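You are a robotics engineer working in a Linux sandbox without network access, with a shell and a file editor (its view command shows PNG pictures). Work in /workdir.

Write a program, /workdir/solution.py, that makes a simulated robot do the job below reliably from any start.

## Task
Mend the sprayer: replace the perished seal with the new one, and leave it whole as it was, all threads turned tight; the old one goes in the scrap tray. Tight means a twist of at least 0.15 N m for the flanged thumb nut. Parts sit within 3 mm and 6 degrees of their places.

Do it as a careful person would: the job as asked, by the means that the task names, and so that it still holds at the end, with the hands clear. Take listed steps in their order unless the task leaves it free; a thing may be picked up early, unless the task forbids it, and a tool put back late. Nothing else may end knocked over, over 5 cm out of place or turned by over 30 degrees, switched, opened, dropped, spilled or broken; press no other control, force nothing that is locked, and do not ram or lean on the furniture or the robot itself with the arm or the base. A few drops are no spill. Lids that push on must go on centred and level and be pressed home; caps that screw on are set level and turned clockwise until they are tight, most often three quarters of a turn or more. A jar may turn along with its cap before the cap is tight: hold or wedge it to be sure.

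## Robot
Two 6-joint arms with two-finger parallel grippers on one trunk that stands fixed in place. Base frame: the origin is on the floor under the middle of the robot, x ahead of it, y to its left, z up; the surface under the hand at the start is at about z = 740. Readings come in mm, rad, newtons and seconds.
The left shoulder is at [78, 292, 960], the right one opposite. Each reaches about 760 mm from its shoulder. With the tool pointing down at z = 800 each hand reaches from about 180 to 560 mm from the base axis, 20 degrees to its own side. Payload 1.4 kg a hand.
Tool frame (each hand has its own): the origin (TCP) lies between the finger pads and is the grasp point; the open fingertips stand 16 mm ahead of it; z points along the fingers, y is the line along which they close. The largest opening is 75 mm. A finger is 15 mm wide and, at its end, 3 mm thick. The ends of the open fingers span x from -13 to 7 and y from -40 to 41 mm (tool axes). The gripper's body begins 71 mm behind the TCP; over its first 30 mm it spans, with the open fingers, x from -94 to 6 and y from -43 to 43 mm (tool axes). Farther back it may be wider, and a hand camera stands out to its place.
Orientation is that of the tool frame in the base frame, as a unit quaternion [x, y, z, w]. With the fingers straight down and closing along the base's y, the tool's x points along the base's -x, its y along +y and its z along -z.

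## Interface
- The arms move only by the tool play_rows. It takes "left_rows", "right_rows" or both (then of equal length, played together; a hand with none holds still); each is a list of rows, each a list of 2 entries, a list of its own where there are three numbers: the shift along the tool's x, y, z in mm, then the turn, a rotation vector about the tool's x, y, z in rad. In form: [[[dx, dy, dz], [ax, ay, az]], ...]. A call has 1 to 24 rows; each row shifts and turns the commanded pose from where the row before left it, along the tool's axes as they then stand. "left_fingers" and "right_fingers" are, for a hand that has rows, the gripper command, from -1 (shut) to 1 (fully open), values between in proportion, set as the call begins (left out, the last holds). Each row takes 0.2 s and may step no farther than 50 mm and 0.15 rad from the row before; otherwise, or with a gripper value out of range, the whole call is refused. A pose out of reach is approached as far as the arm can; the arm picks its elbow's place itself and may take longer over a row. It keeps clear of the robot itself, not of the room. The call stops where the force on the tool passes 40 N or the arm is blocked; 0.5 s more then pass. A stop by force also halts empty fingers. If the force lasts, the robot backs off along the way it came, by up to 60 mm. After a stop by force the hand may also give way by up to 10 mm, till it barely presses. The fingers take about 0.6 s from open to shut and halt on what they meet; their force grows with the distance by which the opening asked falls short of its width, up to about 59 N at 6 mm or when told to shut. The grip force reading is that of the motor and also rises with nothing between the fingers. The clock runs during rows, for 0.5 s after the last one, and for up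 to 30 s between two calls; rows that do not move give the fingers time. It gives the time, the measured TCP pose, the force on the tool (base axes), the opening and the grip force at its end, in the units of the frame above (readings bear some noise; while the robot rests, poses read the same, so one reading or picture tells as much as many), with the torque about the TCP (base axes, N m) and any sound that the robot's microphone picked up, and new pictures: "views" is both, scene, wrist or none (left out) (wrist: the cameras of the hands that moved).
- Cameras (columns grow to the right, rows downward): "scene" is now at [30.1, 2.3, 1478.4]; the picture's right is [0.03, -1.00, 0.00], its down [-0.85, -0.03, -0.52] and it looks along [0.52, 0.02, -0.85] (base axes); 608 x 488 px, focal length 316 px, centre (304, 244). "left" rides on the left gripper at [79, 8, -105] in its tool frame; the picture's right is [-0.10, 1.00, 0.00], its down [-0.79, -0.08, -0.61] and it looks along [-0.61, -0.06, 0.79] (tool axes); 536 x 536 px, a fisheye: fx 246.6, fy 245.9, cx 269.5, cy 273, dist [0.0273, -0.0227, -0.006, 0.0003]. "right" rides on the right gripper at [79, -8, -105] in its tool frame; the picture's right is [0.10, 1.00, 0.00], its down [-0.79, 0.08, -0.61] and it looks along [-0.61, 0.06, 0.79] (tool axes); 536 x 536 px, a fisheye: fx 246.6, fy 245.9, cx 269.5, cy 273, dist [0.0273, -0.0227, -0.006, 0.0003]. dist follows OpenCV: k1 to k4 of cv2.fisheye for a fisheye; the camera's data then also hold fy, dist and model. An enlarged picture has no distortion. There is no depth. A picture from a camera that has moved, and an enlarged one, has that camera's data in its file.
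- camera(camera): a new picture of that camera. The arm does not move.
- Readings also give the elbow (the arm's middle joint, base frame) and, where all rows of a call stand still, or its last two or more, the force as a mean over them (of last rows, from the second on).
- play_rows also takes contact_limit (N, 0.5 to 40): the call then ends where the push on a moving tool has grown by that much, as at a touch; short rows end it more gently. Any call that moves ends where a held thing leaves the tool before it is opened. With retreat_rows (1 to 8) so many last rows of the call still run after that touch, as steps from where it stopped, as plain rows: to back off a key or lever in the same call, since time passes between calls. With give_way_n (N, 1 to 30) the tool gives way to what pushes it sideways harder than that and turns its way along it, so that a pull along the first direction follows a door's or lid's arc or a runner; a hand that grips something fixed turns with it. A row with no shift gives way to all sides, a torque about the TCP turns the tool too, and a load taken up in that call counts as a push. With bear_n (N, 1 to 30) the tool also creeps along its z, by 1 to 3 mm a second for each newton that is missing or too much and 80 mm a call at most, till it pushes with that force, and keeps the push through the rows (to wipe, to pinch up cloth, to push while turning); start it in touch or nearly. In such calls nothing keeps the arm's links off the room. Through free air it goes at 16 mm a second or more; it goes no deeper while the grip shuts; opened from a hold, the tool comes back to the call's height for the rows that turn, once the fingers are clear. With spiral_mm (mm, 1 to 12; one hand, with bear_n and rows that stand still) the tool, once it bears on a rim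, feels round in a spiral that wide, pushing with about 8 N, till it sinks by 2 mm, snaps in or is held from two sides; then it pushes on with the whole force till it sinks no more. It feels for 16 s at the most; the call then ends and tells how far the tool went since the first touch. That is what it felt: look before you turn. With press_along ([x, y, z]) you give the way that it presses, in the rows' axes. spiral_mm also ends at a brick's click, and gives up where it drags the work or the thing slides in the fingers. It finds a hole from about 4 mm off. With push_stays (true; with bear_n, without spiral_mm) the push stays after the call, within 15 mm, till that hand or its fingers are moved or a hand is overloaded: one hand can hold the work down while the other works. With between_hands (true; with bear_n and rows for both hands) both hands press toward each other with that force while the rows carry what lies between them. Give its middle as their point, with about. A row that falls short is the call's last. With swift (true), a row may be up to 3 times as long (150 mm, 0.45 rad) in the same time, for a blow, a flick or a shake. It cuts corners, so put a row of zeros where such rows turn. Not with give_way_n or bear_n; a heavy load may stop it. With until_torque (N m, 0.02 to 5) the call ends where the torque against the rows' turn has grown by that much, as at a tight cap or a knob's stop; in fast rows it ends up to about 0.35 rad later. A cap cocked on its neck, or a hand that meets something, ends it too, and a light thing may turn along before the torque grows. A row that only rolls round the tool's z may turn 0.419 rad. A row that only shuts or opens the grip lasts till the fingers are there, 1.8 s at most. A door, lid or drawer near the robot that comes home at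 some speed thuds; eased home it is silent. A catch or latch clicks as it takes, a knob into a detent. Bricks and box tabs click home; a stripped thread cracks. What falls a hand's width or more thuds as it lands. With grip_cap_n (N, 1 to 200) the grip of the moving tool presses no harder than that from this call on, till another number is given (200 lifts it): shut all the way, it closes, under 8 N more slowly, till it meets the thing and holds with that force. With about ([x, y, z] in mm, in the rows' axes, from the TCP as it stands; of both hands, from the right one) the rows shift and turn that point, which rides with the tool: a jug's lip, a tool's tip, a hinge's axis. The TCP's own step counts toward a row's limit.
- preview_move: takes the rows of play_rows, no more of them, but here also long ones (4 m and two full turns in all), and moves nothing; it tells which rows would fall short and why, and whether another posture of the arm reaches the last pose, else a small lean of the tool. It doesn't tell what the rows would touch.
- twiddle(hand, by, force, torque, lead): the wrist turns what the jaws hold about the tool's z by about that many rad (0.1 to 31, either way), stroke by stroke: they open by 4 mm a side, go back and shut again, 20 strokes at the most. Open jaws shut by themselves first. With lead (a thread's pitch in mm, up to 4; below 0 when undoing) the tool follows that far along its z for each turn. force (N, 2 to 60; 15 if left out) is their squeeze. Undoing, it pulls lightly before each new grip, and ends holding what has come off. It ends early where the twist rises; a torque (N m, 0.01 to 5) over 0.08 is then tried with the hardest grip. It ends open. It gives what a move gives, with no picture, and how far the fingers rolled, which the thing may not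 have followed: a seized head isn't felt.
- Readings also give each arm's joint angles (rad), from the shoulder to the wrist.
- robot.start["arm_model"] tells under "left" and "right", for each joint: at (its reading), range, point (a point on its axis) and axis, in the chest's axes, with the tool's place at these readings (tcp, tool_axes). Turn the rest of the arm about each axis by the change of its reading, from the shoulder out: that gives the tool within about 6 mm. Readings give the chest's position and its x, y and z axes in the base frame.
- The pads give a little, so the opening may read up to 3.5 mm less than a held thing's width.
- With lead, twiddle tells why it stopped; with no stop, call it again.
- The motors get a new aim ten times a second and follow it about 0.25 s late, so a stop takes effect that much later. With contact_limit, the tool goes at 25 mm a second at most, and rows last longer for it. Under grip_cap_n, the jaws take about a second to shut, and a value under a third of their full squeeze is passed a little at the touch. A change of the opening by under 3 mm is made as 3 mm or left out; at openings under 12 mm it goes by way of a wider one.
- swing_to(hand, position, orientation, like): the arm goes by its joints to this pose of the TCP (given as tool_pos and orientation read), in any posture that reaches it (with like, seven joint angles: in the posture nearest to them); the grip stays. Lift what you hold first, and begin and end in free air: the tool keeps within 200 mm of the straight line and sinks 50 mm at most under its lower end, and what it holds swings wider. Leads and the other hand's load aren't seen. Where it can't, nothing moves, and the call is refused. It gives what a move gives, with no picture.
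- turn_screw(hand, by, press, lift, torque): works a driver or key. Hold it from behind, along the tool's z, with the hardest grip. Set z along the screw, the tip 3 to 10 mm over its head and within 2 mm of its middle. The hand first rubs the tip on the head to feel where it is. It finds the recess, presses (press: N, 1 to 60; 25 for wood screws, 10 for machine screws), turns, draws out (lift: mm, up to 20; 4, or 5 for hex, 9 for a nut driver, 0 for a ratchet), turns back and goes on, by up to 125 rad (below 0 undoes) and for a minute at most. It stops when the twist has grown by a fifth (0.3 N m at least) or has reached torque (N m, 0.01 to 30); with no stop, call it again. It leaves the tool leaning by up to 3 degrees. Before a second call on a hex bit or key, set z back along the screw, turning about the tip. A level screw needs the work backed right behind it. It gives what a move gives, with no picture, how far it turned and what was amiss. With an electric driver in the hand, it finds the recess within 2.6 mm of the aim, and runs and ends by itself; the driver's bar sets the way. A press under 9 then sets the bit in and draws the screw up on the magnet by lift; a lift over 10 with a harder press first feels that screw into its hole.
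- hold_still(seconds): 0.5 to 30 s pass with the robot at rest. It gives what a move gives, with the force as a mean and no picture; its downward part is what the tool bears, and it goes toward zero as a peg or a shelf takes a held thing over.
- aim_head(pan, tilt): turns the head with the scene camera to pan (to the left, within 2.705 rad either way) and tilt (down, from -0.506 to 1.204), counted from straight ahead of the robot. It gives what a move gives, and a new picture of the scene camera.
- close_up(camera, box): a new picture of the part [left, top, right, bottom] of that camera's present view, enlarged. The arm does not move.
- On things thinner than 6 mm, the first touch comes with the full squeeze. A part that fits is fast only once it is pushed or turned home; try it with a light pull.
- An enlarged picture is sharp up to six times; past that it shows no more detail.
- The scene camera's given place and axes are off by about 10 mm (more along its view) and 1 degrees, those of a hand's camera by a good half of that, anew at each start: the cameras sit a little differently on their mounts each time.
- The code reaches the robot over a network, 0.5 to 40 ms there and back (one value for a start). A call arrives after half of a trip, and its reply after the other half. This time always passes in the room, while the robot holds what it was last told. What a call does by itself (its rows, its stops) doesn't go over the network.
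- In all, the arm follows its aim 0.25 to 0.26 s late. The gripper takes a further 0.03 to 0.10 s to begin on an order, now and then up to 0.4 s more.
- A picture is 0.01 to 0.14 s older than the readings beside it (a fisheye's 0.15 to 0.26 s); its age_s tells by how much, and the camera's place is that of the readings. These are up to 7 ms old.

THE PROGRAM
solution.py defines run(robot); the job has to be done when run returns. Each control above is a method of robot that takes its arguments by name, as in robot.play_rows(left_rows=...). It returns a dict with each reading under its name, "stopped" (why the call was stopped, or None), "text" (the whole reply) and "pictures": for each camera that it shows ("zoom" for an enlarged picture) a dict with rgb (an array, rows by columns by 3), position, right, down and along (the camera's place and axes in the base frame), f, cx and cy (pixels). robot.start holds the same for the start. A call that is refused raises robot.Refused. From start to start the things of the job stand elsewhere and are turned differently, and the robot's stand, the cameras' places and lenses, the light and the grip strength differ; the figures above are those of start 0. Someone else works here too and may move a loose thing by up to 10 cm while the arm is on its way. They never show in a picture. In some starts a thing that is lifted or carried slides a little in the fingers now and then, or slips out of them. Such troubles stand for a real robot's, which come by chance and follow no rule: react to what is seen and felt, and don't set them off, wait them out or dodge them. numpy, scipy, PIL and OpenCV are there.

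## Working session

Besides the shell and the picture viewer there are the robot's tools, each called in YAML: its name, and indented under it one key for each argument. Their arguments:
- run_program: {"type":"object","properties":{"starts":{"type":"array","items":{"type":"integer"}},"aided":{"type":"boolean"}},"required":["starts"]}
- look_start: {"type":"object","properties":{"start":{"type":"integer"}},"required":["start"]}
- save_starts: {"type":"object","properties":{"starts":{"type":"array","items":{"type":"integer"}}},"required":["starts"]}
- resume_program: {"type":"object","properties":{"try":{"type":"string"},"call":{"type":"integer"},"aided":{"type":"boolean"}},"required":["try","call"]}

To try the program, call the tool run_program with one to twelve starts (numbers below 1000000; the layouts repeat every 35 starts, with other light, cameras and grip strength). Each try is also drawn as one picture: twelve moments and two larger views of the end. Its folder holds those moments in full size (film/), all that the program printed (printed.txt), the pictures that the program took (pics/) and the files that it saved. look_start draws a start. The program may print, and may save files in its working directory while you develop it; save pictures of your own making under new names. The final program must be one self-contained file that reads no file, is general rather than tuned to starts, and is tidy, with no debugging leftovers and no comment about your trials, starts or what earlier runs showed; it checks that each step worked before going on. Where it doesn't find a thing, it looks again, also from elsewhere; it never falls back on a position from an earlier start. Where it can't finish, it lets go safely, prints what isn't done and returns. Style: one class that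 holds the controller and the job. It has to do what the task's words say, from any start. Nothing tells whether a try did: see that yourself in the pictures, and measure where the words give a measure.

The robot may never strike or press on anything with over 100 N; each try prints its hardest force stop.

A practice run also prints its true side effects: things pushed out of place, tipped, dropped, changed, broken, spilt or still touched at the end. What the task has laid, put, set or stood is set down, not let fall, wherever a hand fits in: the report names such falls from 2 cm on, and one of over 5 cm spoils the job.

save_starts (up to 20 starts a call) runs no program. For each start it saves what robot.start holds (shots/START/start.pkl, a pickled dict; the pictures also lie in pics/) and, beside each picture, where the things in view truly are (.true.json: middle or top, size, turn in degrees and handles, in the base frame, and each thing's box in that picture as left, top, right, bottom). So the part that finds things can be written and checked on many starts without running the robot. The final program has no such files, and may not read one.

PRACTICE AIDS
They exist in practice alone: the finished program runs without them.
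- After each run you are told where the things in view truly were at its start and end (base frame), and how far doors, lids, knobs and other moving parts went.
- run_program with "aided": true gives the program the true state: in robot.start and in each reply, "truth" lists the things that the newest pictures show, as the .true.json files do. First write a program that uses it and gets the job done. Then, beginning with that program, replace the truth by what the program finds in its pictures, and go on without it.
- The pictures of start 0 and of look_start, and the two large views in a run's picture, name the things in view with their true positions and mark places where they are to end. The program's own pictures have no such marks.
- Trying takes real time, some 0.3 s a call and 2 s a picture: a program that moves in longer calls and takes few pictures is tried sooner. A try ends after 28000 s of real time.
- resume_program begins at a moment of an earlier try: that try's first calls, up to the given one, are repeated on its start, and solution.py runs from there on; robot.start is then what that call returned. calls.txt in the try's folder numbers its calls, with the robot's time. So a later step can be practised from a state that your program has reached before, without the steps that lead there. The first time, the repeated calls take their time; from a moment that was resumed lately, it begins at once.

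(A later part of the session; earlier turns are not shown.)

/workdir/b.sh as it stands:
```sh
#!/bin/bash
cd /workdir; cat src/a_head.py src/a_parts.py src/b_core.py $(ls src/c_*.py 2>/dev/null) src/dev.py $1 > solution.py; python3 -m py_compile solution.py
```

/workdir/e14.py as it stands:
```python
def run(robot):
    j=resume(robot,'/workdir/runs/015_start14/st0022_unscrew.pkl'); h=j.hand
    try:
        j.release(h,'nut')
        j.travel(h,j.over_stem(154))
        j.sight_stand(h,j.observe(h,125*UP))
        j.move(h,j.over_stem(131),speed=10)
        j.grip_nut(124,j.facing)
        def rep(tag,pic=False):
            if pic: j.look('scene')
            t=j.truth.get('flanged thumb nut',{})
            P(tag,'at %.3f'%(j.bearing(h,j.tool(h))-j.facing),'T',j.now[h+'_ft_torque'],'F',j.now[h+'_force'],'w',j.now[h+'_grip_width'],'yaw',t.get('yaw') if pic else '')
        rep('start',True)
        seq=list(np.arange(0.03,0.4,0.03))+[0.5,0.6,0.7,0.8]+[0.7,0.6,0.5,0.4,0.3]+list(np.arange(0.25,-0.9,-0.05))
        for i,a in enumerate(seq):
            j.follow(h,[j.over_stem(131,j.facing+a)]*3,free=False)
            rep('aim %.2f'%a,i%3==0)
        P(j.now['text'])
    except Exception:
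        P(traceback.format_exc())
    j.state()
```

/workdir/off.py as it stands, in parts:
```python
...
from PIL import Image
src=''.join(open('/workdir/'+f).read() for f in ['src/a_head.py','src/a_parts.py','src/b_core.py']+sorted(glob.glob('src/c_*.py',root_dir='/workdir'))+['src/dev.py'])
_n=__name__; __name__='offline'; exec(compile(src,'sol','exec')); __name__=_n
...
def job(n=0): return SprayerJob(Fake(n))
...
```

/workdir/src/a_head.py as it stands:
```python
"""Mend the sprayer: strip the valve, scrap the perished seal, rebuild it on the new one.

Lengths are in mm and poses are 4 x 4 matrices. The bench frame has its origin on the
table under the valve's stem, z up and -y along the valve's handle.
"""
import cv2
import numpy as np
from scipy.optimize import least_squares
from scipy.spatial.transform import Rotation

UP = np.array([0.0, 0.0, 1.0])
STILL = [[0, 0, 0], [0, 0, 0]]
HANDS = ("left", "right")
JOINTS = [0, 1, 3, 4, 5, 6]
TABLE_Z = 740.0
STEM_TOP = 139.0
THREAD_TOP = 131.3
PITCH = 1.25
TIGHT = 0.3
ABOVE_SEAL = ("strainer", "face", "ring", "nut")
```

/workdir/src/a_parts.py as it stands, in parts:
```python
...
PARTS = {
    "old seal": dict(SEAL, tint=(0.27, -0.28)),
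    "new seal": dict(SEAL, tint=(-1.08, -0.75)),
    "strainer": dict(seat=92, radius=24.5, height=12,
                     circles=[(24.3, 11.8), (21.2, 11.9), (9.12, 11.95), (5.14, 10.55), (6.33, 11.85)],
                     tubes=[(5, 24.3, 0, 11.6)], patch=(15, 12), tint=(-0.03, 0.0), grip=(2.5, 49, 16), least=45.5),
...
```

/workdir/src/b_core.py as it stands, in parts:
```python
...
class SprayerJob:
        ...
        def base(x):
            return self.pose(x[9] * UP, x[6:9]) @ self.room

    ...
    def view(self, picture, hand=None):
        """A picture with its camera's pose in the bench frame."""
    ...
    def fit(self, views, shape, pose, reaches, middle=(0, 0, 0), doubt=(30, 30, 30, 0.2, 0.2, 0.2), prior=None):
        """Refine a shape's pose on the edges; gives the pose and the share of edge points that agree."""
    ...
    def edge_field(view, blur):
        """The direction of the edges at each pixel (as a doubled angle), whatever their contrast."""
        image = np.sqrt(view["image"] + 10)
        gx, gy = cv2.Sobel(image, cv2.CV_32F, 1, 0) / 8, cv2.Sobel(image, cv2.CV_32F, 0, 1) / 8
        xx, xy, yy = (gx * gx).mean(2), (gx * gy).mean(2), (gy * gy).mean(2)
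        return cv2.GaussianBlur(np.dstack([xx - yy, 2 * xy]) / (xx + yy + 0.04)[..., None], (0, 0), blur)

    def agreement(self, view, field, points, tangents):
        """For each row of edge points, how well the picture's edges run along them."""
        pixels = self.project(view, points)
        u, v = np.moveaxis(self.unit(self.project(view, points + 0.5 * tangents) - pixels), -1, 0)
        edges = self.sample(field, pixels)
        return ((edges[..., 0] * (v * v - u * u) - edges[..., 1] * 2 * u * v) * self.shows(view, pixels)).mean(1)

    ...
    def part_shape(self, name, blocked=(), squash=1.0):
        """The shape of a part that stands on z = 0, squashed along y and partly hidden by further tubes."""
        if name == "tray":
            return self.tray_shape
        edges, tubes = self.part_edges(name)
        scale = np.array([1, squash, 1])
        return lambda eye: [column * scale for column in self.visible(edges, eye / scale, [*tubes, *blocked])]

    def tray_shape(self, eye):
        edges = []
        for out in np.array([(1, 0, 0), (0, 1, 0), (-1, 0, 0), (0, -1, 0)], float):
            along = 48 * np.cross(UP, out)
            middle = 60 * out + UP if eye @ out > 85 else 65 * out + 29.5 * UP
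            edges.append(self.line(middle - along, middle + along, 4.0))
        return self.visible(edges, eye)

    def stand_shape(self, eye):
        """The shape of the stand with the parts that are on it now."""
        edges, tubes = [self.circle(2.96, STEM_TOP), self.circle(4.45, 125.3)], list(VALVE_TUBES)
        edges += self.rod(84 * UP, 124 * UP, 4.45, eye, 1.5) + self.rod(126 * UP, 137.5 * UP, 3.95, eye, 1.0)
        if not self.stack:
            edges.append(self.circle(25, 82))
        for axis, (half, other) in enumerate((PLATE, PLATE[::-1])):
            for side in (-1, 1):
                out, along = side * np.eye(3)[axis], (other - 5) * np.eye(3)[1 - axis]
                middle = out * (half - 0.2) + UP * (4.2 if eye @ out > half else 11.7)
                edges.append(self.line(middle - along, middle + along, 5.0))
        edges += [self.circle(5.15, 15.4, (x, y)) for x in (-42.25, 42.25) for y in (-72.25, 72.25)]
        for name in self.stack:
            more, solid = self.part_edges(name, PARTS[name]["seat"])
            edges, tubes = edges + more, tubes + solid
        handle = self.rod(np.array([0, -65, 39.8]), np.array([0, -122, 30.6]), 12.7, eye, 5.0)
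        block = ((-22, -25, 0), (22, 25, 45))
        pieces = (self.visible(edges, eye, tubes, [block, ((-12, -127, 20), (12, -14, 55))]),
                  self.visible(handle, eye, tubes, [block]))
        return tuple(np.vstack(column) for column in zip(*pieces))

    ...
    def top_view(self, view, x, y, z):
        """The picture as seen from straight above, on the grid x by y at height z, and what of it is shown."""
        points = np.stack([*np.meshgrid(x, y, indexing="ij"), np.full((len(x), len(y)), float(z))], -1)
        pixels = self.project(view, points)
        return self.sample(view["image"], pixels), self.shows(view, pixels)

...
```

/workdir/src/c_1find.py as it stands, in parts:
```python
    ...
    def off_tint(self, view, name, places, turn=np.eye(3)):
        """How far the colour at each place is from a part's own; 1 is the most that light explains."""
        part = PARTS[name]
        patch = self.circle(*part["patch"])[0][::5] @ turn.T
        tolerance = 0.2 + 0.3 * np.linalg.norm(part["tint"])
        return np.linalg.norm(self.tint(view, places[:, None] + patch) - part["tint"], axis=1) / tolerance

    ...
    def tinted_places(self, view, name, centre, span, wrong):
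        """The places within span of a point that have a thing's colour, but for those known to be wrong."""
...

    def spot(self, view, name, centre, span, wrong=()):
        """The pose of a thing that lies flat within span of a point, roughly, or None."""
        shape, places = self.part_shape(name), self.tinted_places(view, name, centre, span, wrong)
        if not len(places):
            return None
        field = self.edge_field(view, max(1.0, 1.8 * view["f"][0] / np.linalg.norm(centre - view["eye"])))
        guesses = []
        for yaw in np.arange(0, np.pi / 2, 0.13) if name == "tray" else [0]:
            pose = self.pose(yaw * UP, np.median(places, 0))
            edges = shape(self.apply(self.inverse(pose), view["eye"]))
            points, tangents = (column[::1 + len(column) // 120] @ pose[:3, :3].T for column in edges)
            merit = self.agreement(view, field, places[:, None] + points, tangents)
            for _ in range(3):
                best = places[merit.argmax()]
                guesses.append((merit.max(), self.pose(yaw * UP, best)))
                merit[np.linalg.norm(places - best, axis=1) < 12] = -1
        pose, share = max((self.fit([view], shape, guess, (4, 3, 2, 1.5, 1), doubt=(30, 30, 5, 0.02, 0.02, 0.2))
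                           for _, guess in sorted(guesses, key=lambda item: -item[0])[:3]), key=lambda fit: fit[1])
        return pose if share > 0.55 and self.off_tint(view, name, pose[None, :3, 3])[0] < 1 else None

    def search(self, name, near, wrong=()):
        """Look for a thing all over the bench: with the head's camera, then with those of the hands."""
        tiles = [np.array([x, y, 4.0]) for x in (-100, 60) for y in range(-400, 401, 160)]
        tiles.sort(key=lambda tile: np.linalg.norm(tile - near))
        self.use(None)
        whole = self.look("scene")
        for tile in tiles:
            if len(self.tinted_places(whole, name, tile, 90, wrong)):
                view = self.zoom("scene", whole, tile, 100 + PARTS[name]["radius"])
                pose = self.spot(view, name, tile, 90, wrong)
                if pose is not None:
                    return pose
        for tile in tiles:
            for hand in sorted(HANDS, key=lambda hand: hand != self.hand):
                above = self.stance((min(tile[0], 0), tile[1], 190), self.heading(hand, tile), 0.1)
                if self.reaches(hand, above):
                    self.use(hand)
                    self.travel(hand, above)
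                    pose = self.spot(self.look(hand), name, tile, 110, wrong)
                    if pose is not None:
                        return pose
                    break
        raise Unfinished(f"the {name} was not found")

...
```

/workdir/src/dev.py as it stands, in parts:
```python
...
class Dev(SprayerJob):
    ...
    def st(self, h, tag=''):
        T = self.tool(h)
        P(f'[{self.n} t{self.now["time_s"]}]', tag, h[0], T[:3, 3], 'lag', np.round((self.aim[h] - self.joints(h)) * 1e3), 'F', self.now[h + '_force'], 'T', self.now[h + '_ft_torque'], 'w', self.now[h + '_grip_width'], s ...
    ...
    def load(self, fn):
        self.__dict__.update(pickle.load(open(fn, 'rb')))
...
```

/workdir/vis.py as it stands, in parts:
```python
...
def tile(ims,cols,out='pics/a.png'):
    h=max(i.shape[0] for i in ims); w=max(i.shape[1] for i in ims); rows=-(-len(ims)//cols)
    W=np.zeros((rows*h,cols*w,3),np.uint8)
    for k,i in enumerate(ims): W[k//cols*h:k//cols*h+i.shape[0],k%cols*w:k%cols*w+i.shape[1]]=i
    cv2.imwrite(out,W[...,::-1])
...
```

```bash
cd /workdir; cat runs/021_start14/dbg.txt | cut -c1-200
```

```text
   [26] stand l True  q0.87 [ 0.27 -0.3  -0.54  0.03 -0.04 -0.01] trim [ 0.26  0.05 -0.22]
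[29 t30.9] fingers 0 30 l [ -1.83   1.02 147.69] lag [-1. 12. -6. -4.  3. -4.] F [-0.4, 0.3, -0.7] T [0.01, 0.02, 0.05] w 27.0 30.2
start at 0.001 T [0.01, 0.02, 0.05] F [-0.4, 0.3, -0.7] w 27.0 yaw -90.0
aim 0.03 at 0.019 T [-0.05, 0.04, -0.05] F [-0.5, 0.9, -0.1] w 27.0 yaw -89.0
aim 0.06 at 0.045 T [-0.15, 0.0, -0.1] F [0.3, 1.0, 0.5] w 27.0 yaw 
aim 0.09 at 0.075 T [-0.08, 0.04, -0.08] F [-0.4, 1.2, 0.0] w 27.0 yaw 
aim 0.12 at 0.109 T [-0.1, -0.01, -0.02] F [-1.7, 0.7, 0.7] w 27.0 yaw -84.0
aim 0.15 at 0.138 T [-0.03, -0.02, -0.01] F [-0.6, 0.6, 1.0] w 27.0 yaw 
aim 0.18 at 0.169 T [-0.03, 0.04, -0.02] F [-0.5, 0.5, 0.2] w 27.0 yaw 
aim 0.21 at 0.203 T [-0.16, 0.04, -0.05] F [0.1, 1.6, 0.5] w 27.0 yaw -79.0
aim 0.24 at 0.232 T [0.03, -0.02, -0.04] F [-0.4, 0.5, 1.1] w 27.0 yaw 
aim 0.27 at 0.265 T [-0.07, 0.02, 0.02] F [0.0, 1.8, -0.5] w 27.0 yaw 
aim 0.30 at 0.289 T [0.17, -0.06, -0.06] F [-0.7, 0.0, 0.0] w 27.0 yaw -74.0
aim 0.33 at 0.322 T [-0.09, 0.03, 0.01] F [-0.7, 1.3, -1.1] w 27.0 yaw 
aim 0.36 at 0.353 T [0.15, -0.07, -0.03] F [-0.7, -0.7, 1.2] w 27.0 yaw 
aim 0.39 at 0.380 T [0.05, -0.05, -0.01] F [0.9, -0.7, 1.5] w 27.0 yaw -69.0
aim 0.50 at 0.491 T [0.2, 0.02, -0.06] F [-0.8, -0.7, 0.6] w 27.0 yaw 
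aim 0.60 at 0.594 T [0.12, 0.02, -0.01] F [-1.2, -0.1, -0.1] w 27.0 yaw 
aim 0.70 at 0.691 T [0.18, 0.03, -0.03] F [-0.6, -0.9, 2.2] w 27.0 yaw -51.0
aim 0.80 at 0.793 T [0.13, 0.01, -0.06] F [-0.9, -0.3, 1.5] w 27.0 yaw 
aim 0.70 at 0.698 T [0.32, -0.01, -0.04] F [-0.7, -1.5, -0.9] w 27.0 yaw 
aim 0.60 at 0.606 T [0.3, 0.01, -0.02] F [-1.2, -0.8, -0.1] w 27.0 yaw -55.0
aim 0.50 at 0.504 T [0.22, -0.01, 0.03] F [-0.1, -1.4, -1.4] w 27.0 yaw 
aim 0.40 at 0.404 T [0.11, 0.0, 0.0] F [0.1, -0.8, 0.1] w 27.0 yaw 
aim 0.30 at 0.303 T [0.22, 0.0, -0.02] F [-0.1, -0.9, 2.1] w 27.0 yaw -73.0
aim 0.25 at 0.258 T [0.13, -0.03, 0.04] F [0.3, -1.0, 0.0] w 27.0 yaw 
aim 0.20 at 0.203 T [0.16, 0.01, 0.03] F [0.6, -1.9, 0.4] w 27.0 yaw 
aim 0.15 at 0.163 T [0.13, -0.04, 0.05] F [-0.1, -1.3, -0.7] w 27.0 yaw -81.0
aim 0.10 at 0.111 T [0.12, 0.01, 0.1] F [0.5, -0.6, 0.4] w 27.0 yaw 
aim 0.05 at 0.063 T [0.13, -0.02, 0.07] F [-1.5, -0.8, -0.1] w 27.0 yaw 
aim 0.00 at 0.020 T [0.19, -0.07, 0.12] F [-0.4, -1.1, 0.1] w 27.0 yaw -89.0
aim -0.05 at -0.027 T [0.19, -0.1, 0.19] F [-1.4, -1.1, -0.3] w 27.0 yaw 
aim -0.10 at -0.071 T [0.14, 0.0, 0.17] F [0.5, -0.5, -0.1] w 27.0 yaw 
aim -0.15 at -0.132 T [0.16, -0.04, 0.1] F [0.6, -1.4, 0.2] w 27.0 yaw -92.0
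aim -0.20 at -0.186 T [0.12, -0.06, 0.12] F [-0.9, -0.7, -0.2] w 26.8 yaw 
aim -0.25 at -0.238 T [0.13, -0.03, 0.16] F [0.6, -0.7, 0.8] w 26.5 yaw 
aim -0.30 at -0.284 T [-0.03, -0.02, 0.14] F [0.1, -1.4, -0.3] w 26.5 yaw -94.0
aim -0.35 at -0.334 T [0.23, -0.1, 0.14] F [-0.3, -1.1, 0.7] w 26.5 yaw 
aim -0.40 at -0.375 T [-0.04, 0.11, 0.21] F [0.6, 0.9, 2.9] w 26.5 yaw 
aim -0.45 at -0.429 T [-0.05, -0.02, 0.19] F [0.6, 0.4, 0.0] w 26.5 yaw -102.0
aim -0.50 at -0.466 T [0.06, -0.04, 0.33] F [0.0, -0.5, -0.7] w 26.5 yaw 
aim -0.55 at -0.511 T [0.06, -0.19, 0.34] F [-3.0, -1.1, 0.4] w 26.5 yaw 
aim -0.60 at -0.553 T [0.1, -0.08, 0.41] F [-1.2, 0.1, -0.3] w 26.5 yaw -106.0
aim -0.65 at -0.610 T [0.01, 0.02, 0.4] F [0.4, -1.0, 0.6] w 26.5 yaw 
aim -0.70 at -0.682 T [0.05, 0.08, 0.12] F [-0.1, -1.6, 3.0] w 26.8 yaw 
aim -0.75 at -0.713 T [0.02, -0.16, 0.34] F [0.3, -1.2, -0.2] w 27.0 yaw -109.0
aim -0.80 at -0.764 T [0.01, 0.03, 0.28] F [-0.9, 0.7, 0.8] w 27.0 yaw 
aim -0.85 at -0.827 T [0.04, 0.09, 0.21] F [-0.3, 0.4, 0.6] w 27.0 yaw 
time_s: 81.7
left_tool_pos: [366.7, 118.6, 885.8]
left_orientation: [0.622, 0.78, -0.06, 0.047]
left_force: [-0.3, 0.4, 0.6]
left_mean force: [-0.62, -0.81, 1.61]
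left_ft_torque: [0.04, 0.09, 0.21]
left_grip_width: 27.0
left_grasp_force: 29.9
left_joint angles: [0.56, 0.414, 0.0, 1.684, 0.963, 1.442, -0.78]
left_elbow: [167.0, 233.0, 1202.0]
right_tool_pos: [279.8, -410.9, 999.9]
right_orientation: [0.002, 1.0, -0.001, -0.003]
right_force: [0.8, 0.0, -0.9]
right_mean force: [0.25, 0.16, -0.96]
right_ft_torque: [-0.02, -0.01, -0.02]
right_grip_width: 75.0
right_grasp_force: 0.0
right_joint angles: [-0.396, 0.058, 0.0, 1.686, 1.4, 1.574, -0.394]
right_elbow: [93.0, -314.1, 1223.9]
left joints allow a turn about the tool's z of: [1.222, -2.967]
chest position: [-0.1, 0.1, 960.1]
chest axes: [[1.0, 0.0, 0.0], [0.0, 1.0, 0.0], [0.0, 0.0, 1.0]]
head pan, tilt: [0.155, 1.115]
state state.pkl at call 90
```

```bash
cd /workdir && grep "fit nut" runs/020_start14/dbg.txt | tail -2 | cut -c1-200; sed -i 's/^        seq=.*/        j.fingers(h,0,200); seq=list(np.arange(-0.05,-1.5,-0.05))/; s/i%3==0/i%2==0/; /P(j.now\[.text.\])/d' e14.py && ./b.sh e14.py
```

```text
   [482] fit nut q0.87 (array([  2.04,  -1.57, 142.94]), array([-1.12,  1.01])) guess [ -0.09   0.23 144.71] true [2.0, -1.0, 145.0] tilt 2 yaw -136.0
   [570] fit nut q0.87 (array([ -2.29,  -0.77, 123.87]), array([0.24, 0.08])) guess [  0.   0. 124.] true [0.0, 0.0, 124.0] tilt 0 yaw -79.0
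```

resume_program:
  try: "runs/015_start14"
  call: 22
  aided: true

```text
start 14: the program ran to its end; ended at 65 s after 53 calls; force stops 0; side effects: sh nut is still touched; picture: runs/022_start14/film.png
truly, at the start (base frame, mm): new seal middle [362.0, 316.0, 753.0], turned -51.0 degrees; gauze strainer middle [365.0, 111.0, 838.0], turned -90.0 degrees; spray face middle [365.0, 111.0, 854.0], turned -90.0 degrees; bumper ring middle [365.0, 111.0, 859.0], turned -90.0 degrees; flanged thumb nut middle [365.0, 111.0, 874.0], turned -90.0 degrees; perished seal middle [365.0, 111.0, 827.0], turned -90.0 degrees; scrap tray top [370.0, -119.0, 744.0], turned 98.0 degrees; scrap tray middle [370.0, -119.0, 755.0], turned -82.0 degrees; yellow spares board middle [364.0, 380.0, 744.0], turned -93.0 degrees; green water glass middle [402.0, -584.0, 784.0], turned 90.0 degrees; red coffee beaker middle [500.0, -584.0, 782.0], turned 90.0 degrees; spray valve stand middle [365.0, 90.0, 809.0], turned -90.0 degrees; amber water glass middle [598.0, -584.0, 781.0], turned 90.0 degrees; red coffee beaker middle [402.0, -664.0, 782.0], turned 90.0 degrees; white drip tray middle [500.0, -664.0, 746.0], turned -90.0 degrees; wash jet middle [452.0, 600.0, 763.0], turned 90.0 degrees
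truly, at the end (base frame, mm): new seal middle [362.0, 316.0, 753.0], turned -51.0 degrees; gauze strainer middle [365.0, 111.0, 838.0], turned -90.0 degrees; spray face middle [365.0, 111.0, 854.0], turned -90.0 degrees; bumper ring middle [365.0, 111.0, 859.0], turned -90.0 degrees; flanged thumb nut middle [365.0, 111.0, 874.0], turned -116.0 degrees; perished seal middle [365.0, 111.0, 827.0], turned -90.0 degrees; scrap tray top [370.0, -119.0, 744.0], turned 98.0 degrees; spray valve stand middle [365.0, 90.0, 809.0], turned -90.0 degrees; scrap tray middle [370.0, -119.0, 755.0], turned -82.0 degrees; green water glass middle [402.0, -584.0, 784.0], turned 90.0 degrees; leaflet middle [659.0, 42.0, 873.0], turned -81.0 degrees; yellow spares board middle [364.0, 380.0, 744.0], turned -93.0 degrees; red coffee beaker middle [402.0, -664.0, 782.0], turned 90.0 degrees; red coffee beaker middle [500.0, -584.0, 782.0], turned 90.0 degrees; amber water glass middle [598.0, -584.0, 781.0], turned 90.0 degrees; white drip tray middle [500.0, -664.0, 746.0], turned -90.0 degrees
```

```bash
cd /workdir; cat runs/022_start14/dbg.txt | cut -c1-200
```

```text
   [26] stand l True  q0.88 [ 0.11  0.23 -0.43 -0.   -0.02  0.01] trim [ 0.09  0.35 -0.14]
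[29 t30.9] fingers 0 30 l [ -0.94  -0.23 146.36] lag [-4. -0. -0.  3. -8.  0.] F [0.2, -0.2, 0.4] T [0.07, -0.01, -0.02] w 27.0 30.5
start at -0.003 T [0.07, -0.01, -0.02] F [0.2, -0.2, 0.4] w 27.0 yaw -90.0
[31 t32.2] fingers 0 200 l [ -0.74   0.2  146.34] lag [-2. -0. -0.  3. -6.  0.] F [-0.1, -0.1, 0.0] T [0.06, -0.04, 0.03] w 27.0 50.8
aim -0.05 at -0.027 T [0.26, -0.06, 0.19] F [-1.4, -0.9, -1.1] w 27.0 yaw -91.0
aim -0.10 at -0.069 T [0.22, -0.12, 0.25] F [-1.5, 0.1, -0.4] w 27.0 yaw 
aim -0.15 at -0.111 T [0.29, -0.14, 0.32] F [-0.5, -1.2, 0.5] w 27.0 yaw -96.0
aim -0.20 at -0.159 T [0.31, -0.18, 0.37] F [-1.3, -2.0, -0.3] w 27.0 yaw 
aim -0.25 at -0.213 T [0.13, -0.03, 0.33] F [-0.9, -0.6, -0.1] w 27.0 yaw -98.0
aim -0.30 at -0.268 T [0.17, -0.07, 0.25] F [-2.1, -1.2, -0.2] w 26.8 yaw 
aim -0.35 at -0.335 T [0.29, -0.21, 0.14] F [-1.1, -0.7, 0.5] w 26.5 yaw -100.0
aim -0.40 at -0.371 T [0.19, -0.13, 0.17] F [-0.6, -1.1, -1.6] w 26.5 yaw 
aim -0.45 at -0.411 T [0.37, -0.12, 0.3] F [-1.3, -2.0, -0.4] w 26.5 yaw -102.0
aim -0.50 at -0.486 T [0.14, -0.02, 0.09] F [0.5, -1.5, 1.7] w 26.5 yaw 
aim -0.55 at -0.502 T [0.17, -0.25, 0.47] F [-1.5, -0.9, -2.2] w 26.5 yaw -106.0
aim -0.60 at -0.545 T [0.12, -0.09, 0.5] F [-0.9, -0.7, 0.5] w 26.2 yaw 
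aim -0.65 at -0.601 T [0.19, -0.33, 0.45] F [-2.5, -0.6, -2.0] w 26.2 yaw -109.0
aim -0.70 at -0.627 T [0.11, -0.18, 0.63] F [-2.7, -1.3, -1.9] w 26.5 yaw 
aim -0.75 at -0.684 T [0.09, -0.29, 0.59] F [-1.2, -2.2, -1.3] w 26.5 yaw -112.0
aim -0.80 at -0.725 T [0.2, -0.13, 0.72] F [-1.1, -1.2, -1.4] w 26.5 yaw 
aim -0.85 at -0.777 T [0.14, -0.22, 0.65] F [-2.1, -1.5, 0.6] w 26.8 yaw -114.0
aim -0.90 at -0.836 T [0.03, -0.03, 0.58] F [0.3, -0.3, 0.2] w 26.8 yaw 
aim -0.95 at -0.899 T [0.12, -0.3, 0.51] F [-1.2, -1.1, -2.3] w 27.0 yaw -114.0
aim -1.00 at -0.953 T [0.03, 0.08, 0.45] F [0.4, -0.1, 0.2] w 27.0 yaw 
aim -1.05 at -1.012 T [0.04, -0.21, 0.36] F [-1.2, -1.4, 0.8] w 27.0 yaw -114.0
aim -1.10 at -1.074 T [-0.03, 0.05, 0.23] F [0.0, -0.7, 0.3] w 26.8 yaw 
aim -1.15 at -1.125 T [0.01, 0.14, 0.17] F [1.3, -1.5, -0.3] w 26.5 yaw -114.0
aim -1.20 at -1.154 T [0.02, -0.23, 0.45] F [-1.2, -0.5, -4.0] w 26.5 yaw 
aim -1.25 at -1.191 T [-0.01, -0.12, 0.53] F [-0.8, -0.9, -1.3] w 26.2 yaw -114.0
aim -1.30 at -1.242 T [0.08, 0.21, 0.57] F [1.3, -1.4, 0.5] w 26.2 yaw 
aim -1.35 at -1.277 T [-0.13, 0.04, 0.75] F [-1.4, -1.2, 0.2] w 26.5 yaw -115.0
aim -1.40 at -1.330 T [0.1, 0.22, 0.6] F [-0.6, -0.6, -1.4] w 26.5 yaw 
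aim -1.45 at -1.390 T [0.01, -0.07, 0.57] F [-1.1, -0.4, -2.2] w 26.8 yaw -116.0
state state.pkl at call 75
```

```bash
cd /workdir && ls runs/020_start14/pics | head -30; grep -n "tray" runs/020_start14/dbg.txt | cut -c1-200; ls runs/015_start14/pics | head -20; sed -n 245,300p runs/020_start14/calls.txt | head -5; cat vis.py | grep -A12 "def tile"
```

```text
185_zoom.json
185_zoom.png
187_left.json
187_left.png
188_zoom.json
188_zoom.png
198_left.json
198_left.png
199_zoom.json
199_zoom.png
200_left.json
200_left.png
203_scene.json
203_scene.png
216_left.json
216_left.png
217_zoom.json
217_zoom.png
221_left.json
221_left.png
222_zoom.json
222_zoom.png
230_left.json
230_left.png
231_zoom.json
231_zoom.png
232_left.json
232_left.png
244_left.json
244_left.png
56:[292-292 t438.6] spot . tray [-5.7, -227.57, 15.08] . -> None
57:[295-295 t443.2] spot . tray [60.0, -240.0, 4.0] . . -> [-24.2, -230.1, 16.1]
58:[292-295 t443.2] search tray [-5.7, -227.57, 15.08] -> [-24.2, -230.1, 16.1]
59:[298-298 t447.6] spot . tray [-24.17, -230.11, 16.05] . -> None
60:[301-301 t452.2] spot . tray [-100.0, -240.0, 4.0] . . -> [-17.7, -231.1, 4.3]
61:[298-301 t452.2] search tray [-24.17, -230.11, 16.05] -> [-17.7, -231.1, 4.3]
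62:[304-304 t456.6] spot . tray [-17.73, -231.07, 4.31] . -> [-5.6, -228.9, 1.7]
000_left.json
000_left.png
000_right.json
000_right.png
000_scene.json
000_scene.png
004_scene.json
004_scene.png
005_zoom.json
005_zoom.png
006_scene.json
006_scene.png
007_zoom.json
007_zoom.png
008_scene.json
008_scene.png
009_zoom.json
009_zoom.png
010_zoom.json
010_zoom.png
245 382.9 s play_rows
246 382.9 s camera
247 382.9 s close_up
248 383.3 s preview_move
249 383.3 s camera
def tile(ims,cols,out='pics/a.png'):
    h=max(i.shape[0] for i in ims); w=max(i.shape[1] for i in ims); rows=-(-len(ims)//cols)
    W=np.zeros((rows*h,cols*w,3),np.uint8)
    for k,i in enumerate(ims): W[k//cols*h:k//cols*h+i.shape[0],k%cols*w:k%cols*w+i.shape[1]]=i
    cv2.imwrite(out,W[...,::-1])
def pack(E,eye,tubes,boxes=()):
    P=np.vstack([e[0] for e in E]); T=np.vstack([e[1] for e in E]); ID=np.concatenate([np.full(len(e[0]),i) for i,e in enumerate(E)])
    if tubes is None: return P,T,ID
    ok=~hidden(P,eye,tubes,boxes); return P[ok],T[ok],ID[ok]
def tensor(c,sigma):
    im=np.sqrt(c['img']+10); gx=cv2.Sobel(im,cv2.CV_32F,1,0)/8; gy=cv2.Sobel(im,cv2.CV_32F,0,1)/8
    xx,xy,yy=(gx*gx).mean(2),(gx*gy).mean(2),(gy*gy).mean(2); n=xx+yy+0.25**2
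    return cv2.GaussianBlur(np.dstack([(xx-yy)/n,2*xy/n]),(0,0),sigma)
```

```bash
cd /workdir && ls runs/020_start14/pics | grep png | tr '\n' ' '; python3 -c "
from vis import tile
from PIL import Image
import numpy as np,glob
fs=['runs/015_start14/pics/010_zoom.png']+sorted(f for f in glob.glob('runs/020_start14/pics/*.png') if 290<=int(f.split('/')[-1][:3])<=316)
print(fs)
tile([np.array(Image.open(f).convert('RGB')) for f in fs][:9],3)
"
```

```text
185_zoom.png 187_left.png 188_zoom.png 198_left.png 199_zoom.png 200_left.png 203_scene.png 216_left.png 217_zoom.png 221_left.png 222_zoom.png 230_left.png 231_zoom.png 232_left.png 244_left.png 245_zoom.png 248_left.png 249_zoom.png 256_left.png 257_zoom.png 258_left.png 260_scene.png 271_left.png 272_zoom.png 277_left.png 278_zoom.png 284_left.png 285_zoom.png 287_left.png 299_left.png 300_zoom.png 306_right.png 307_zoom.png 308_right.png 309_zoom.png 312_right.png 313_zoom.png 315_right.png 316_zoom.png 319_right.png 320_zoom.png 328_right.png 329_zoom.png 333_right.png 335_scene.png 336_zoom.png 339_right.png 341_scene.png 342_zoom.png 345_right.png 354_right.png 355_zoom.png 359_left.png 360_zoom.png 369_left.png 370_zoom.png 372_left.png 373_zoom.png 378_left.png 379_zoom.png 401_left.png 402_zoom.png 407_left.png 408_zoom.png 414_left.png 415_zoom.png 417_left.png 418_zoom.png 421_left.png 422_zoom.png 443_left.png 444_zoom.png 448_left.png 449_zoom.png 454_left.png 455_zoom.png 457_left.png 458_zoom.png 463_left.png 464_zoom.png 477_left.png 478_zoom.png 483_left.png 484_zoom.png 489_left.png 490_zoom.png 492_left.png 493_zoom.png 497_left.png 498_zoom.png 509_left.png 510_zoom.png 514_left.png 515_zoom.png 520_left.png 521_zoom.png 524_left.png 525_zoom.png 529_left.png 530_zoom.png 622_left.png 623_zoom.png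 ['runs/015_start14/pics/010_zoom.png', 'runs/020_start14/pics/299_left.png', 'runs/020_start14/pics/300_zoom.png', 'runs/020_start14/pics/306_right.png', 'runs/020_start14/pics/307_zoom.png', 'runs/020_start14/pics/308_right.png', 'runs/020_start14/pics/309_zoom.png', 'runs/020_start14/pics/312_right.png', 'runs/020_start14/pics/313_zoom.png', 'runs/020_start14/pics/315_right.png', 'runs/020_start14/pics/316_zoom.png']
```

View /workdir/pics/a.png

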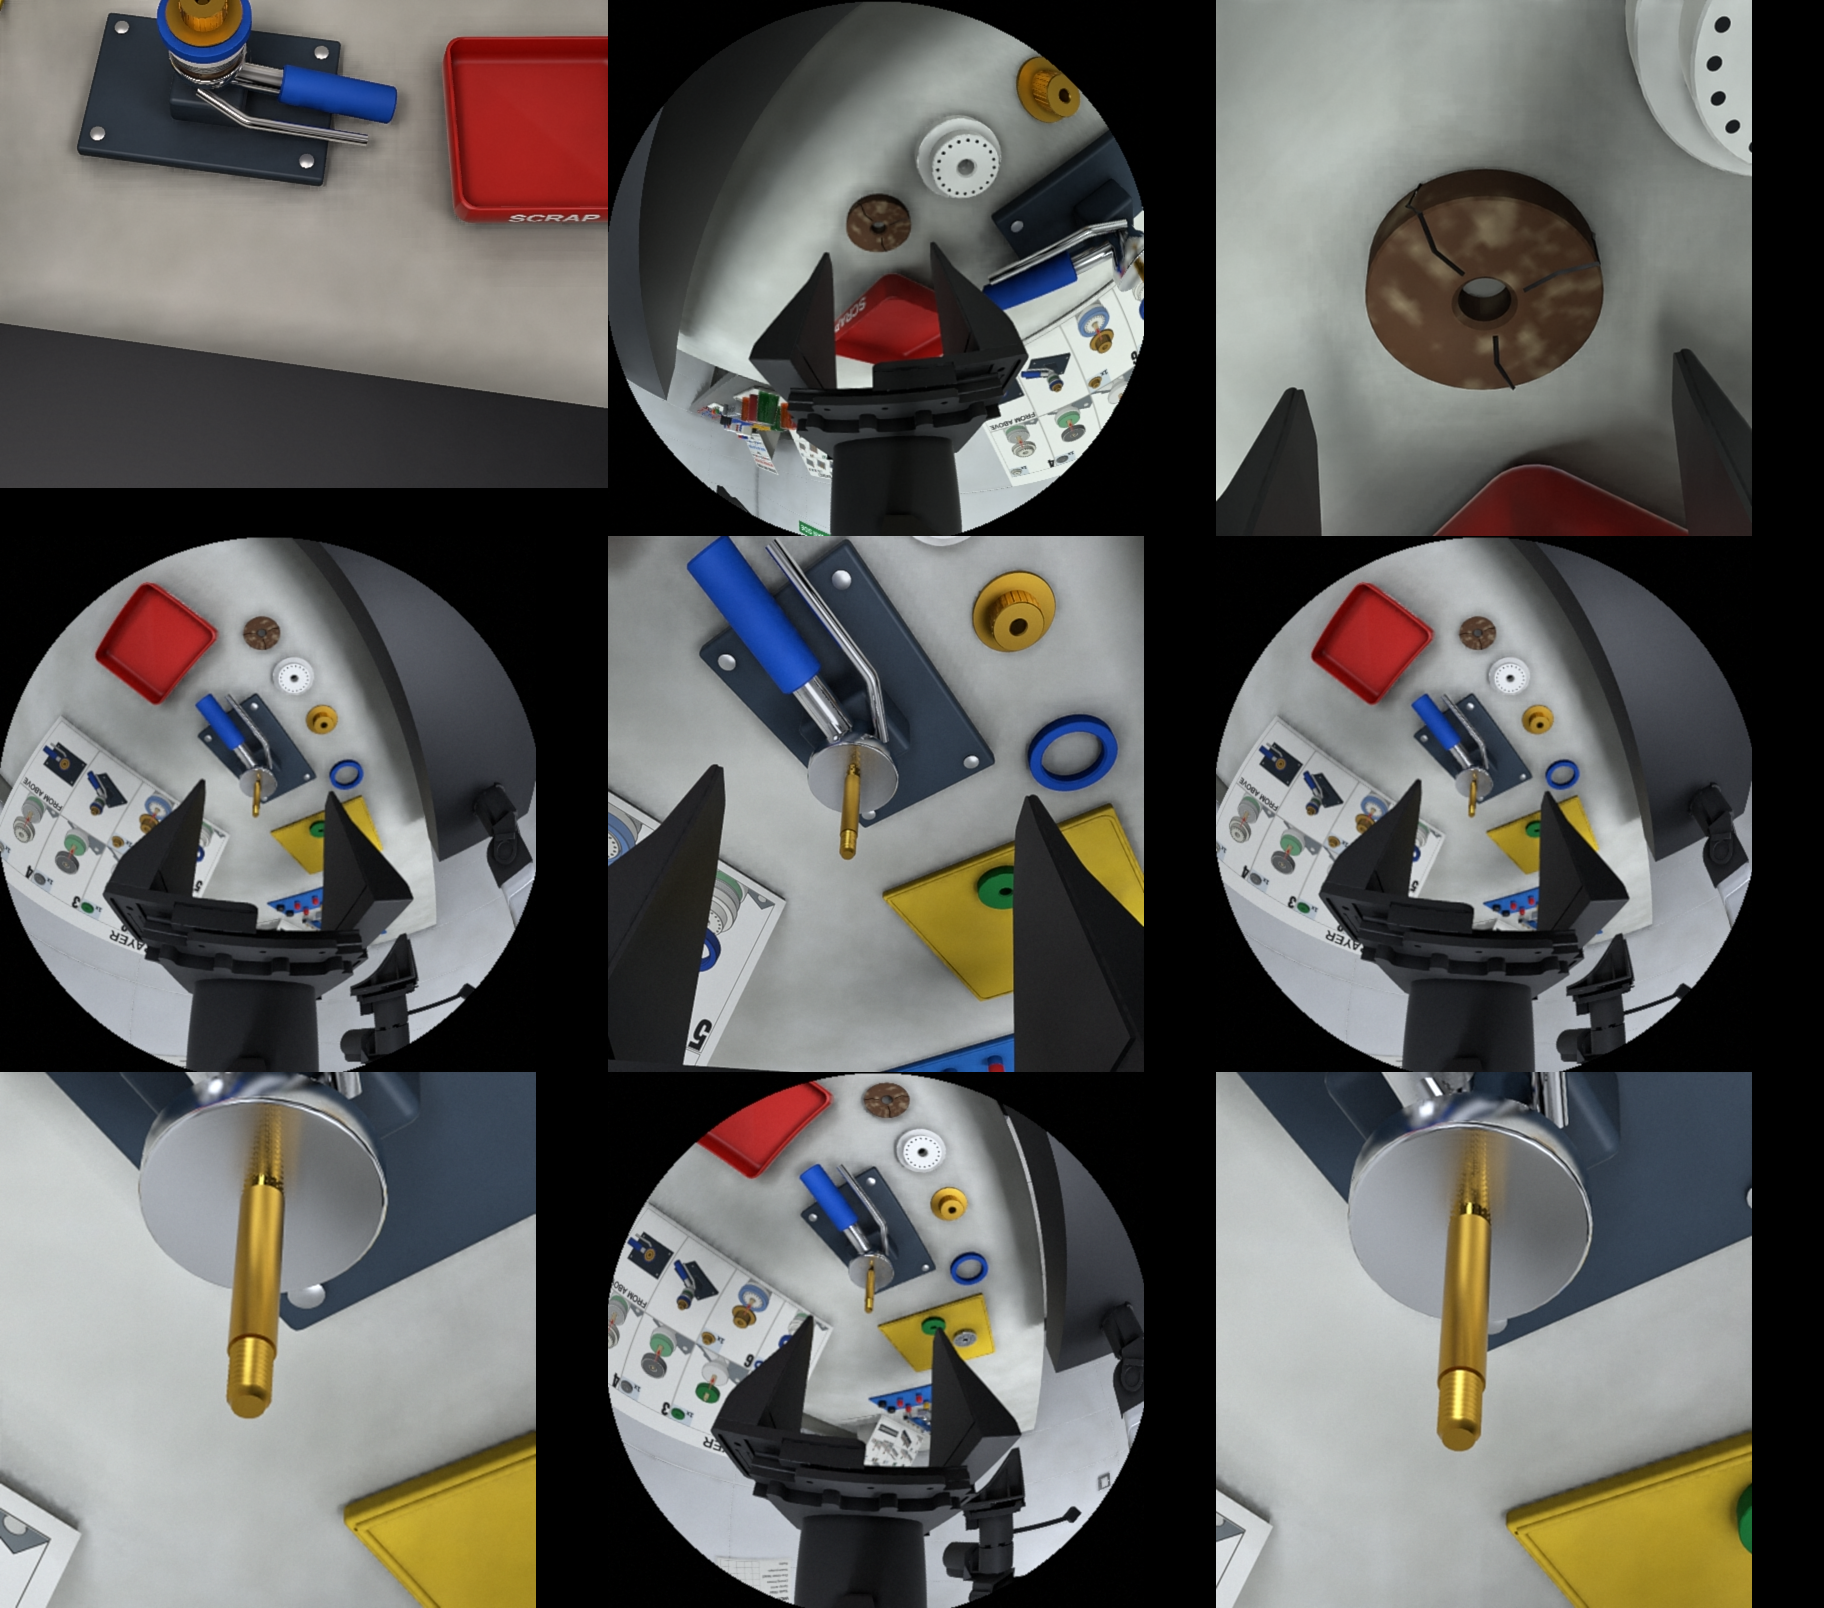

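```bash
cd /workdir && python3 -c "
from vis import tile
from PIL import Image
import numpy as np,glob
fs=['runs/020_start14/pics/%s.png'%n for n in ('333_right','336_zoom','339_right','342_zoom','345_right','354_right')]
tile([np.array(Image.open(f).convert('RGB')) for f in fs][:9],3)
"
```

```text
(no output)
```

View /workdir/pics/a.png

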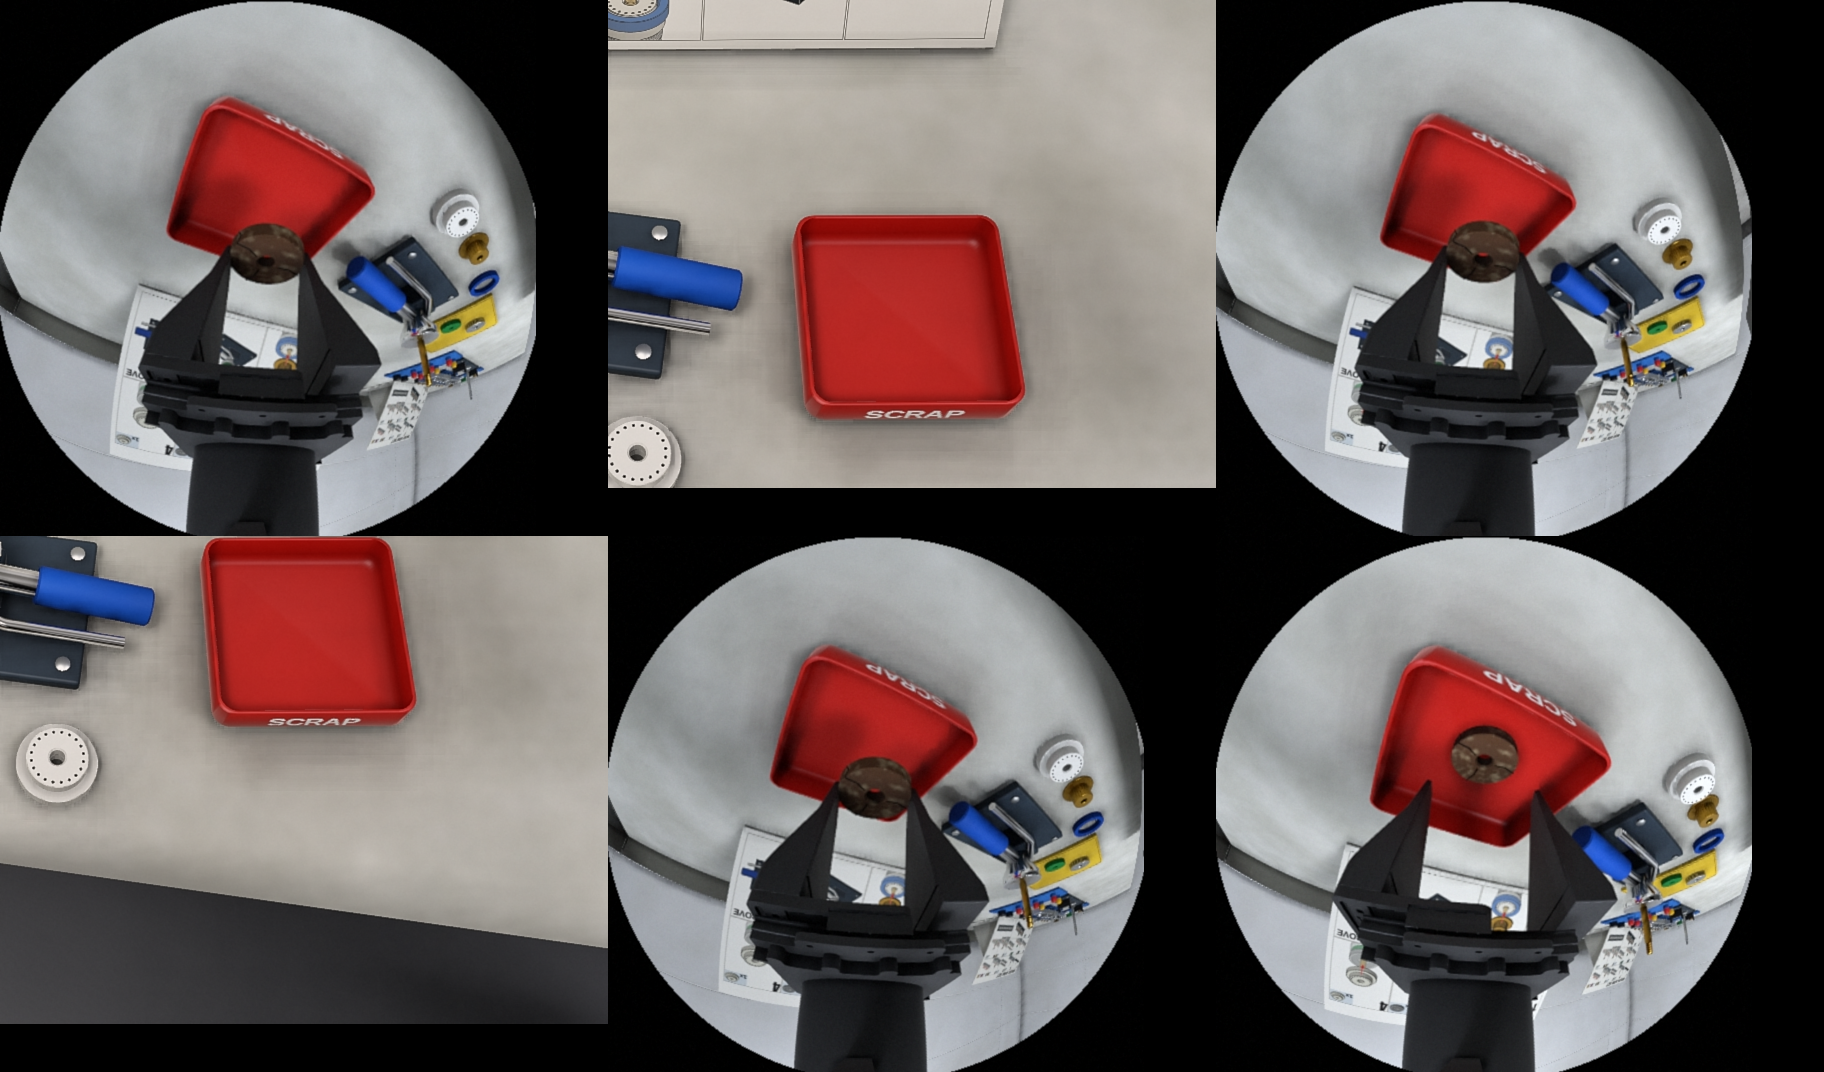

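```bash
cd /workdir && python3 - <<'EOF'
import re
s=open('src/c_1find.py').read()
old=s[s.index("    def spot(self, view"):s.index("    def search(self")]
new='''    def spot_tray(self, view, centre, span):
        """The tray's pose from its red outline, which is its rim on the far sides and its foot on the near ones."""
        part, eye = PARTS["tray"], view["eye"]
        grid = np.arange(-span - 100, span + 101, 2.0)
        image, shown = self.top_view(view, centre[0] + grid, centre[1] + grid, part["height"])
        red = shown & (image[..., 0] + 6 > 2 * (image[..., 1:].max(-1) + 6))
        red = cv2.morphologyEx(red.astype(np.uint8), cv2.MORPH_OPEN, np.ones((3, 3)))
        for outline in cv2.findContours(red, cv2.RETR_EXTERNAL, cv2.CHAIN_APPROX_SIMPLE)[0]:
            points = centre[:2] + grid[outline[:, 0, ::-1]] - eye[:2]
            yaw = np.radians(cv2.minAreaRect(points.astype(np.float32))[2])
            axes = self.pose(yaw * UP)[:2, :2]
            sides = np.array([(points @ axes).max(0), (-points @ axes).max(0)]) + 1
            sides[sides < 0] *= eye[2] / (eye[2] - part["height"])
            if np.abs(sides.sum(0) - 2 * part["radius"]).max() < 12 and cv2.contourArea(outline) > 2500:
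                return self.pose(yaw * UP, np.r_[eye[:2] + axes @ (sides[0] - sides[1]) / 2, 0])
        return None

    def spot(self, view, name, centre, span, wrong=()):
        """The pose of a thing that lies flat within span of a point, roughly, or None."""
        if name == "tray":
            return self.spot_tray(view, centre, span)
        shape, places = self.part_shape(name), self.tinted_places(view, name, centre, span, wrong)
        if not len(places):
            return None
        field = self.edge_field(view, max(1.0, 1.8 * view["f"][0] / np.linalg.norm(centre - view["eye"])))
        points, tangents = (column[::1 + len(column) // 120] for column in shape(view["eye"] - np.median(places, 0)))
        merit, fits = self.agreement(view, field, places[:, None] + points, tangents), []
        for _ in range(3):
            best = places[merit.argmax()]
            fits.append(self.fit([view], shape, self.pose(at=best), (4, 3, 2, 1.5, 1), doubt=(30, 30, 1, 0.02, 0.02, 0.2)))
            merit[np.linalg.norm(places - best, axis=1) < 12] = -1
        pose, share = max(fits, key=lambda fit: fit[1])
        return pose if share > 0.55 and self.off_tint(view, name, pose[None, :3, 3])[0] < 1 else None

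'''
s=s.replace(old,new); open('src/c_1find.py','w').write(s)
s=open('src/b_core.py').read()
old=s[s.index("    def tray_shape(self"):s.index("    def stand_shape(self")]
s=s.replace(old,'').replace('''        if name == "tray":
            return self.tray_shape
''','')
open('src/b_core.py','w').write(s)
EOF
cat > t30.py <<'EOF'
from off import *
# tray and new seal in the saved starts
for n in range(35):
    j=job(n); st=j.robot.start
    tr={t['name']:t for t in json.load(open(glob.glob(f'shots/{n}/pics/*scene.true.json')[0]))['things'] if 'centre' in t}
    j.room=j.base['left']; v=j.view(st['pictures']['scene'])
    t=tr.get('scrap tray')
    if not t: print(n,'no tray'); continue
    c=np.array(t['centre'])*[1,1,0]
    T=j.spot(v,'tray',c+[30,-20,0],120)
    print(n,None if T is None else (T[:3,3]-c,round((np.degrees(np.arctan2(T[1,0],T[0,0]))-t['yaw']+45)%90-45,1)),end='; ')
EOF
python3 t30.py; ls runs/020_start14/k | tr '\n' ' '
```

```text
0 None; 1 (array([ 8.18, 10.56,  0.  ]), np.float64(0.5)); 2 None; 3 None; 4 (array([-13.36,  20.19,   0.  ]), np.float64(0.4)); 5 (array([ -1.85, -15.16,   0.  ]), np.float64(-0.8)); 6 None; 7 None; 8 None; 9 (array([ 4.58, -9.25,  0.  ]), np.float64(-0.2)); 10 None; 11 None; 12 None; 13 (array([ 28.76, -12.9 ,   0.  ]), np.float64(-1.5)); 14 (array([0.4 , 0.51, 0.  ]), np.float64(1.7)); 15 (array([ 0.97, -7.61,  0.  ]), np.float64(0.6)); 16 None; 17 (array([2.53, 2.03, 0.  ]), np.float64(-0.0)); 18 None; 19 (array([16.16, -4.06,  0.  ]), np.float64(0.8)); 20 None; 21 None; 22 None; 23 None; 24 None; 25 (array([13.47, -6.12,  0.  ]), np.float64(-0.4)); 26 (array([-14.5 , -37.48,   0.  ]), np.float64(-0.7)); 27 None; 28 None; 29 None; 30 None; 31 None; 32 (array([-7.49, -6.74,  0.  ]), np.float64(-0.6)); 33 None; 34 (array([-9.55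, -7.21,  0.  ]), np.float64(-0.3)); 0155_obs.pkl 0166_obs.pkl 0183_obs.pkl 0187_obs.pkl 0196_obs.pkl 0209_obs.pkl 0213_obs.pkl 0220_obs.pkl 0235_obs.pkl 0240_obs.pkl 0247_obs.pkl 0261_obs.pkl 0270_obs.pkl 0273_obs.pkl 0276_obs.pkl 0280_obs.pkl 0289_obs.pkl 0314_obs.pkl 0319_obs.pkl 0328_obs.pkl 0331_obs.pkl 0337_obs.pkl 0359_obs.pkl 0365_obs.pkl 0371_obs.pkl 0374_obs.pkl 0378_obs.pkl 0399_obs.pkl 0404_obs.pkl 0410_obs.pkl 0413_obs.pkl 0419_obs.pkl 0432_obs.pkl 0438_obs.pkl 0444_obs.pkl 0447_obs.pkl 0451_obs.pkl 0463_obs.pkl 0468_obs.pkl 0474_obs.pkl 0477_obs.pkl 0482_obs.pkl 0570_obs.pkl 
```

```bash
cd /workdir && cat > t30b.py <<'EOF'
from off import *
ims=[]
for n in (0,2,3,6,7,8,10,11,12,16,18,20,21,22,23,24,27,28,29,30,31,33,26,13):
    j=job(n); st=j.robot.start
    tr={t['name']:t for t in json.load(open(glob.glob(f'shots/{n}/pics/*scene.true.json')[0]))['things'] if 'centre' in t}
    b=tr['scrap tray']['box']; x,y=(b[0]+b[2])//2,(b[1]+b[3])//2
    im=cv2.resize(st['pictures']['scene']['rgb'][y-50:y+50,x-50:x+50],None,fx=2,fy=2); cv2.putText(im,str(n),(5,20),0,.7,(255,255,0),2); ims.append(im)
tile(ims,8)
EOF
python3 t30b.py
```

```text
Traceback (most recent call last):
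  File "/workdir/t30b.py", line 6, in <module>
    b=tr['scrap tray']['box']; x,y=(b[0]+b[2])//2,(b[1]+b[3])//2
      ~~~~~~~~~~~~~~~~^^^^^^^
KeyError: 'box'
```

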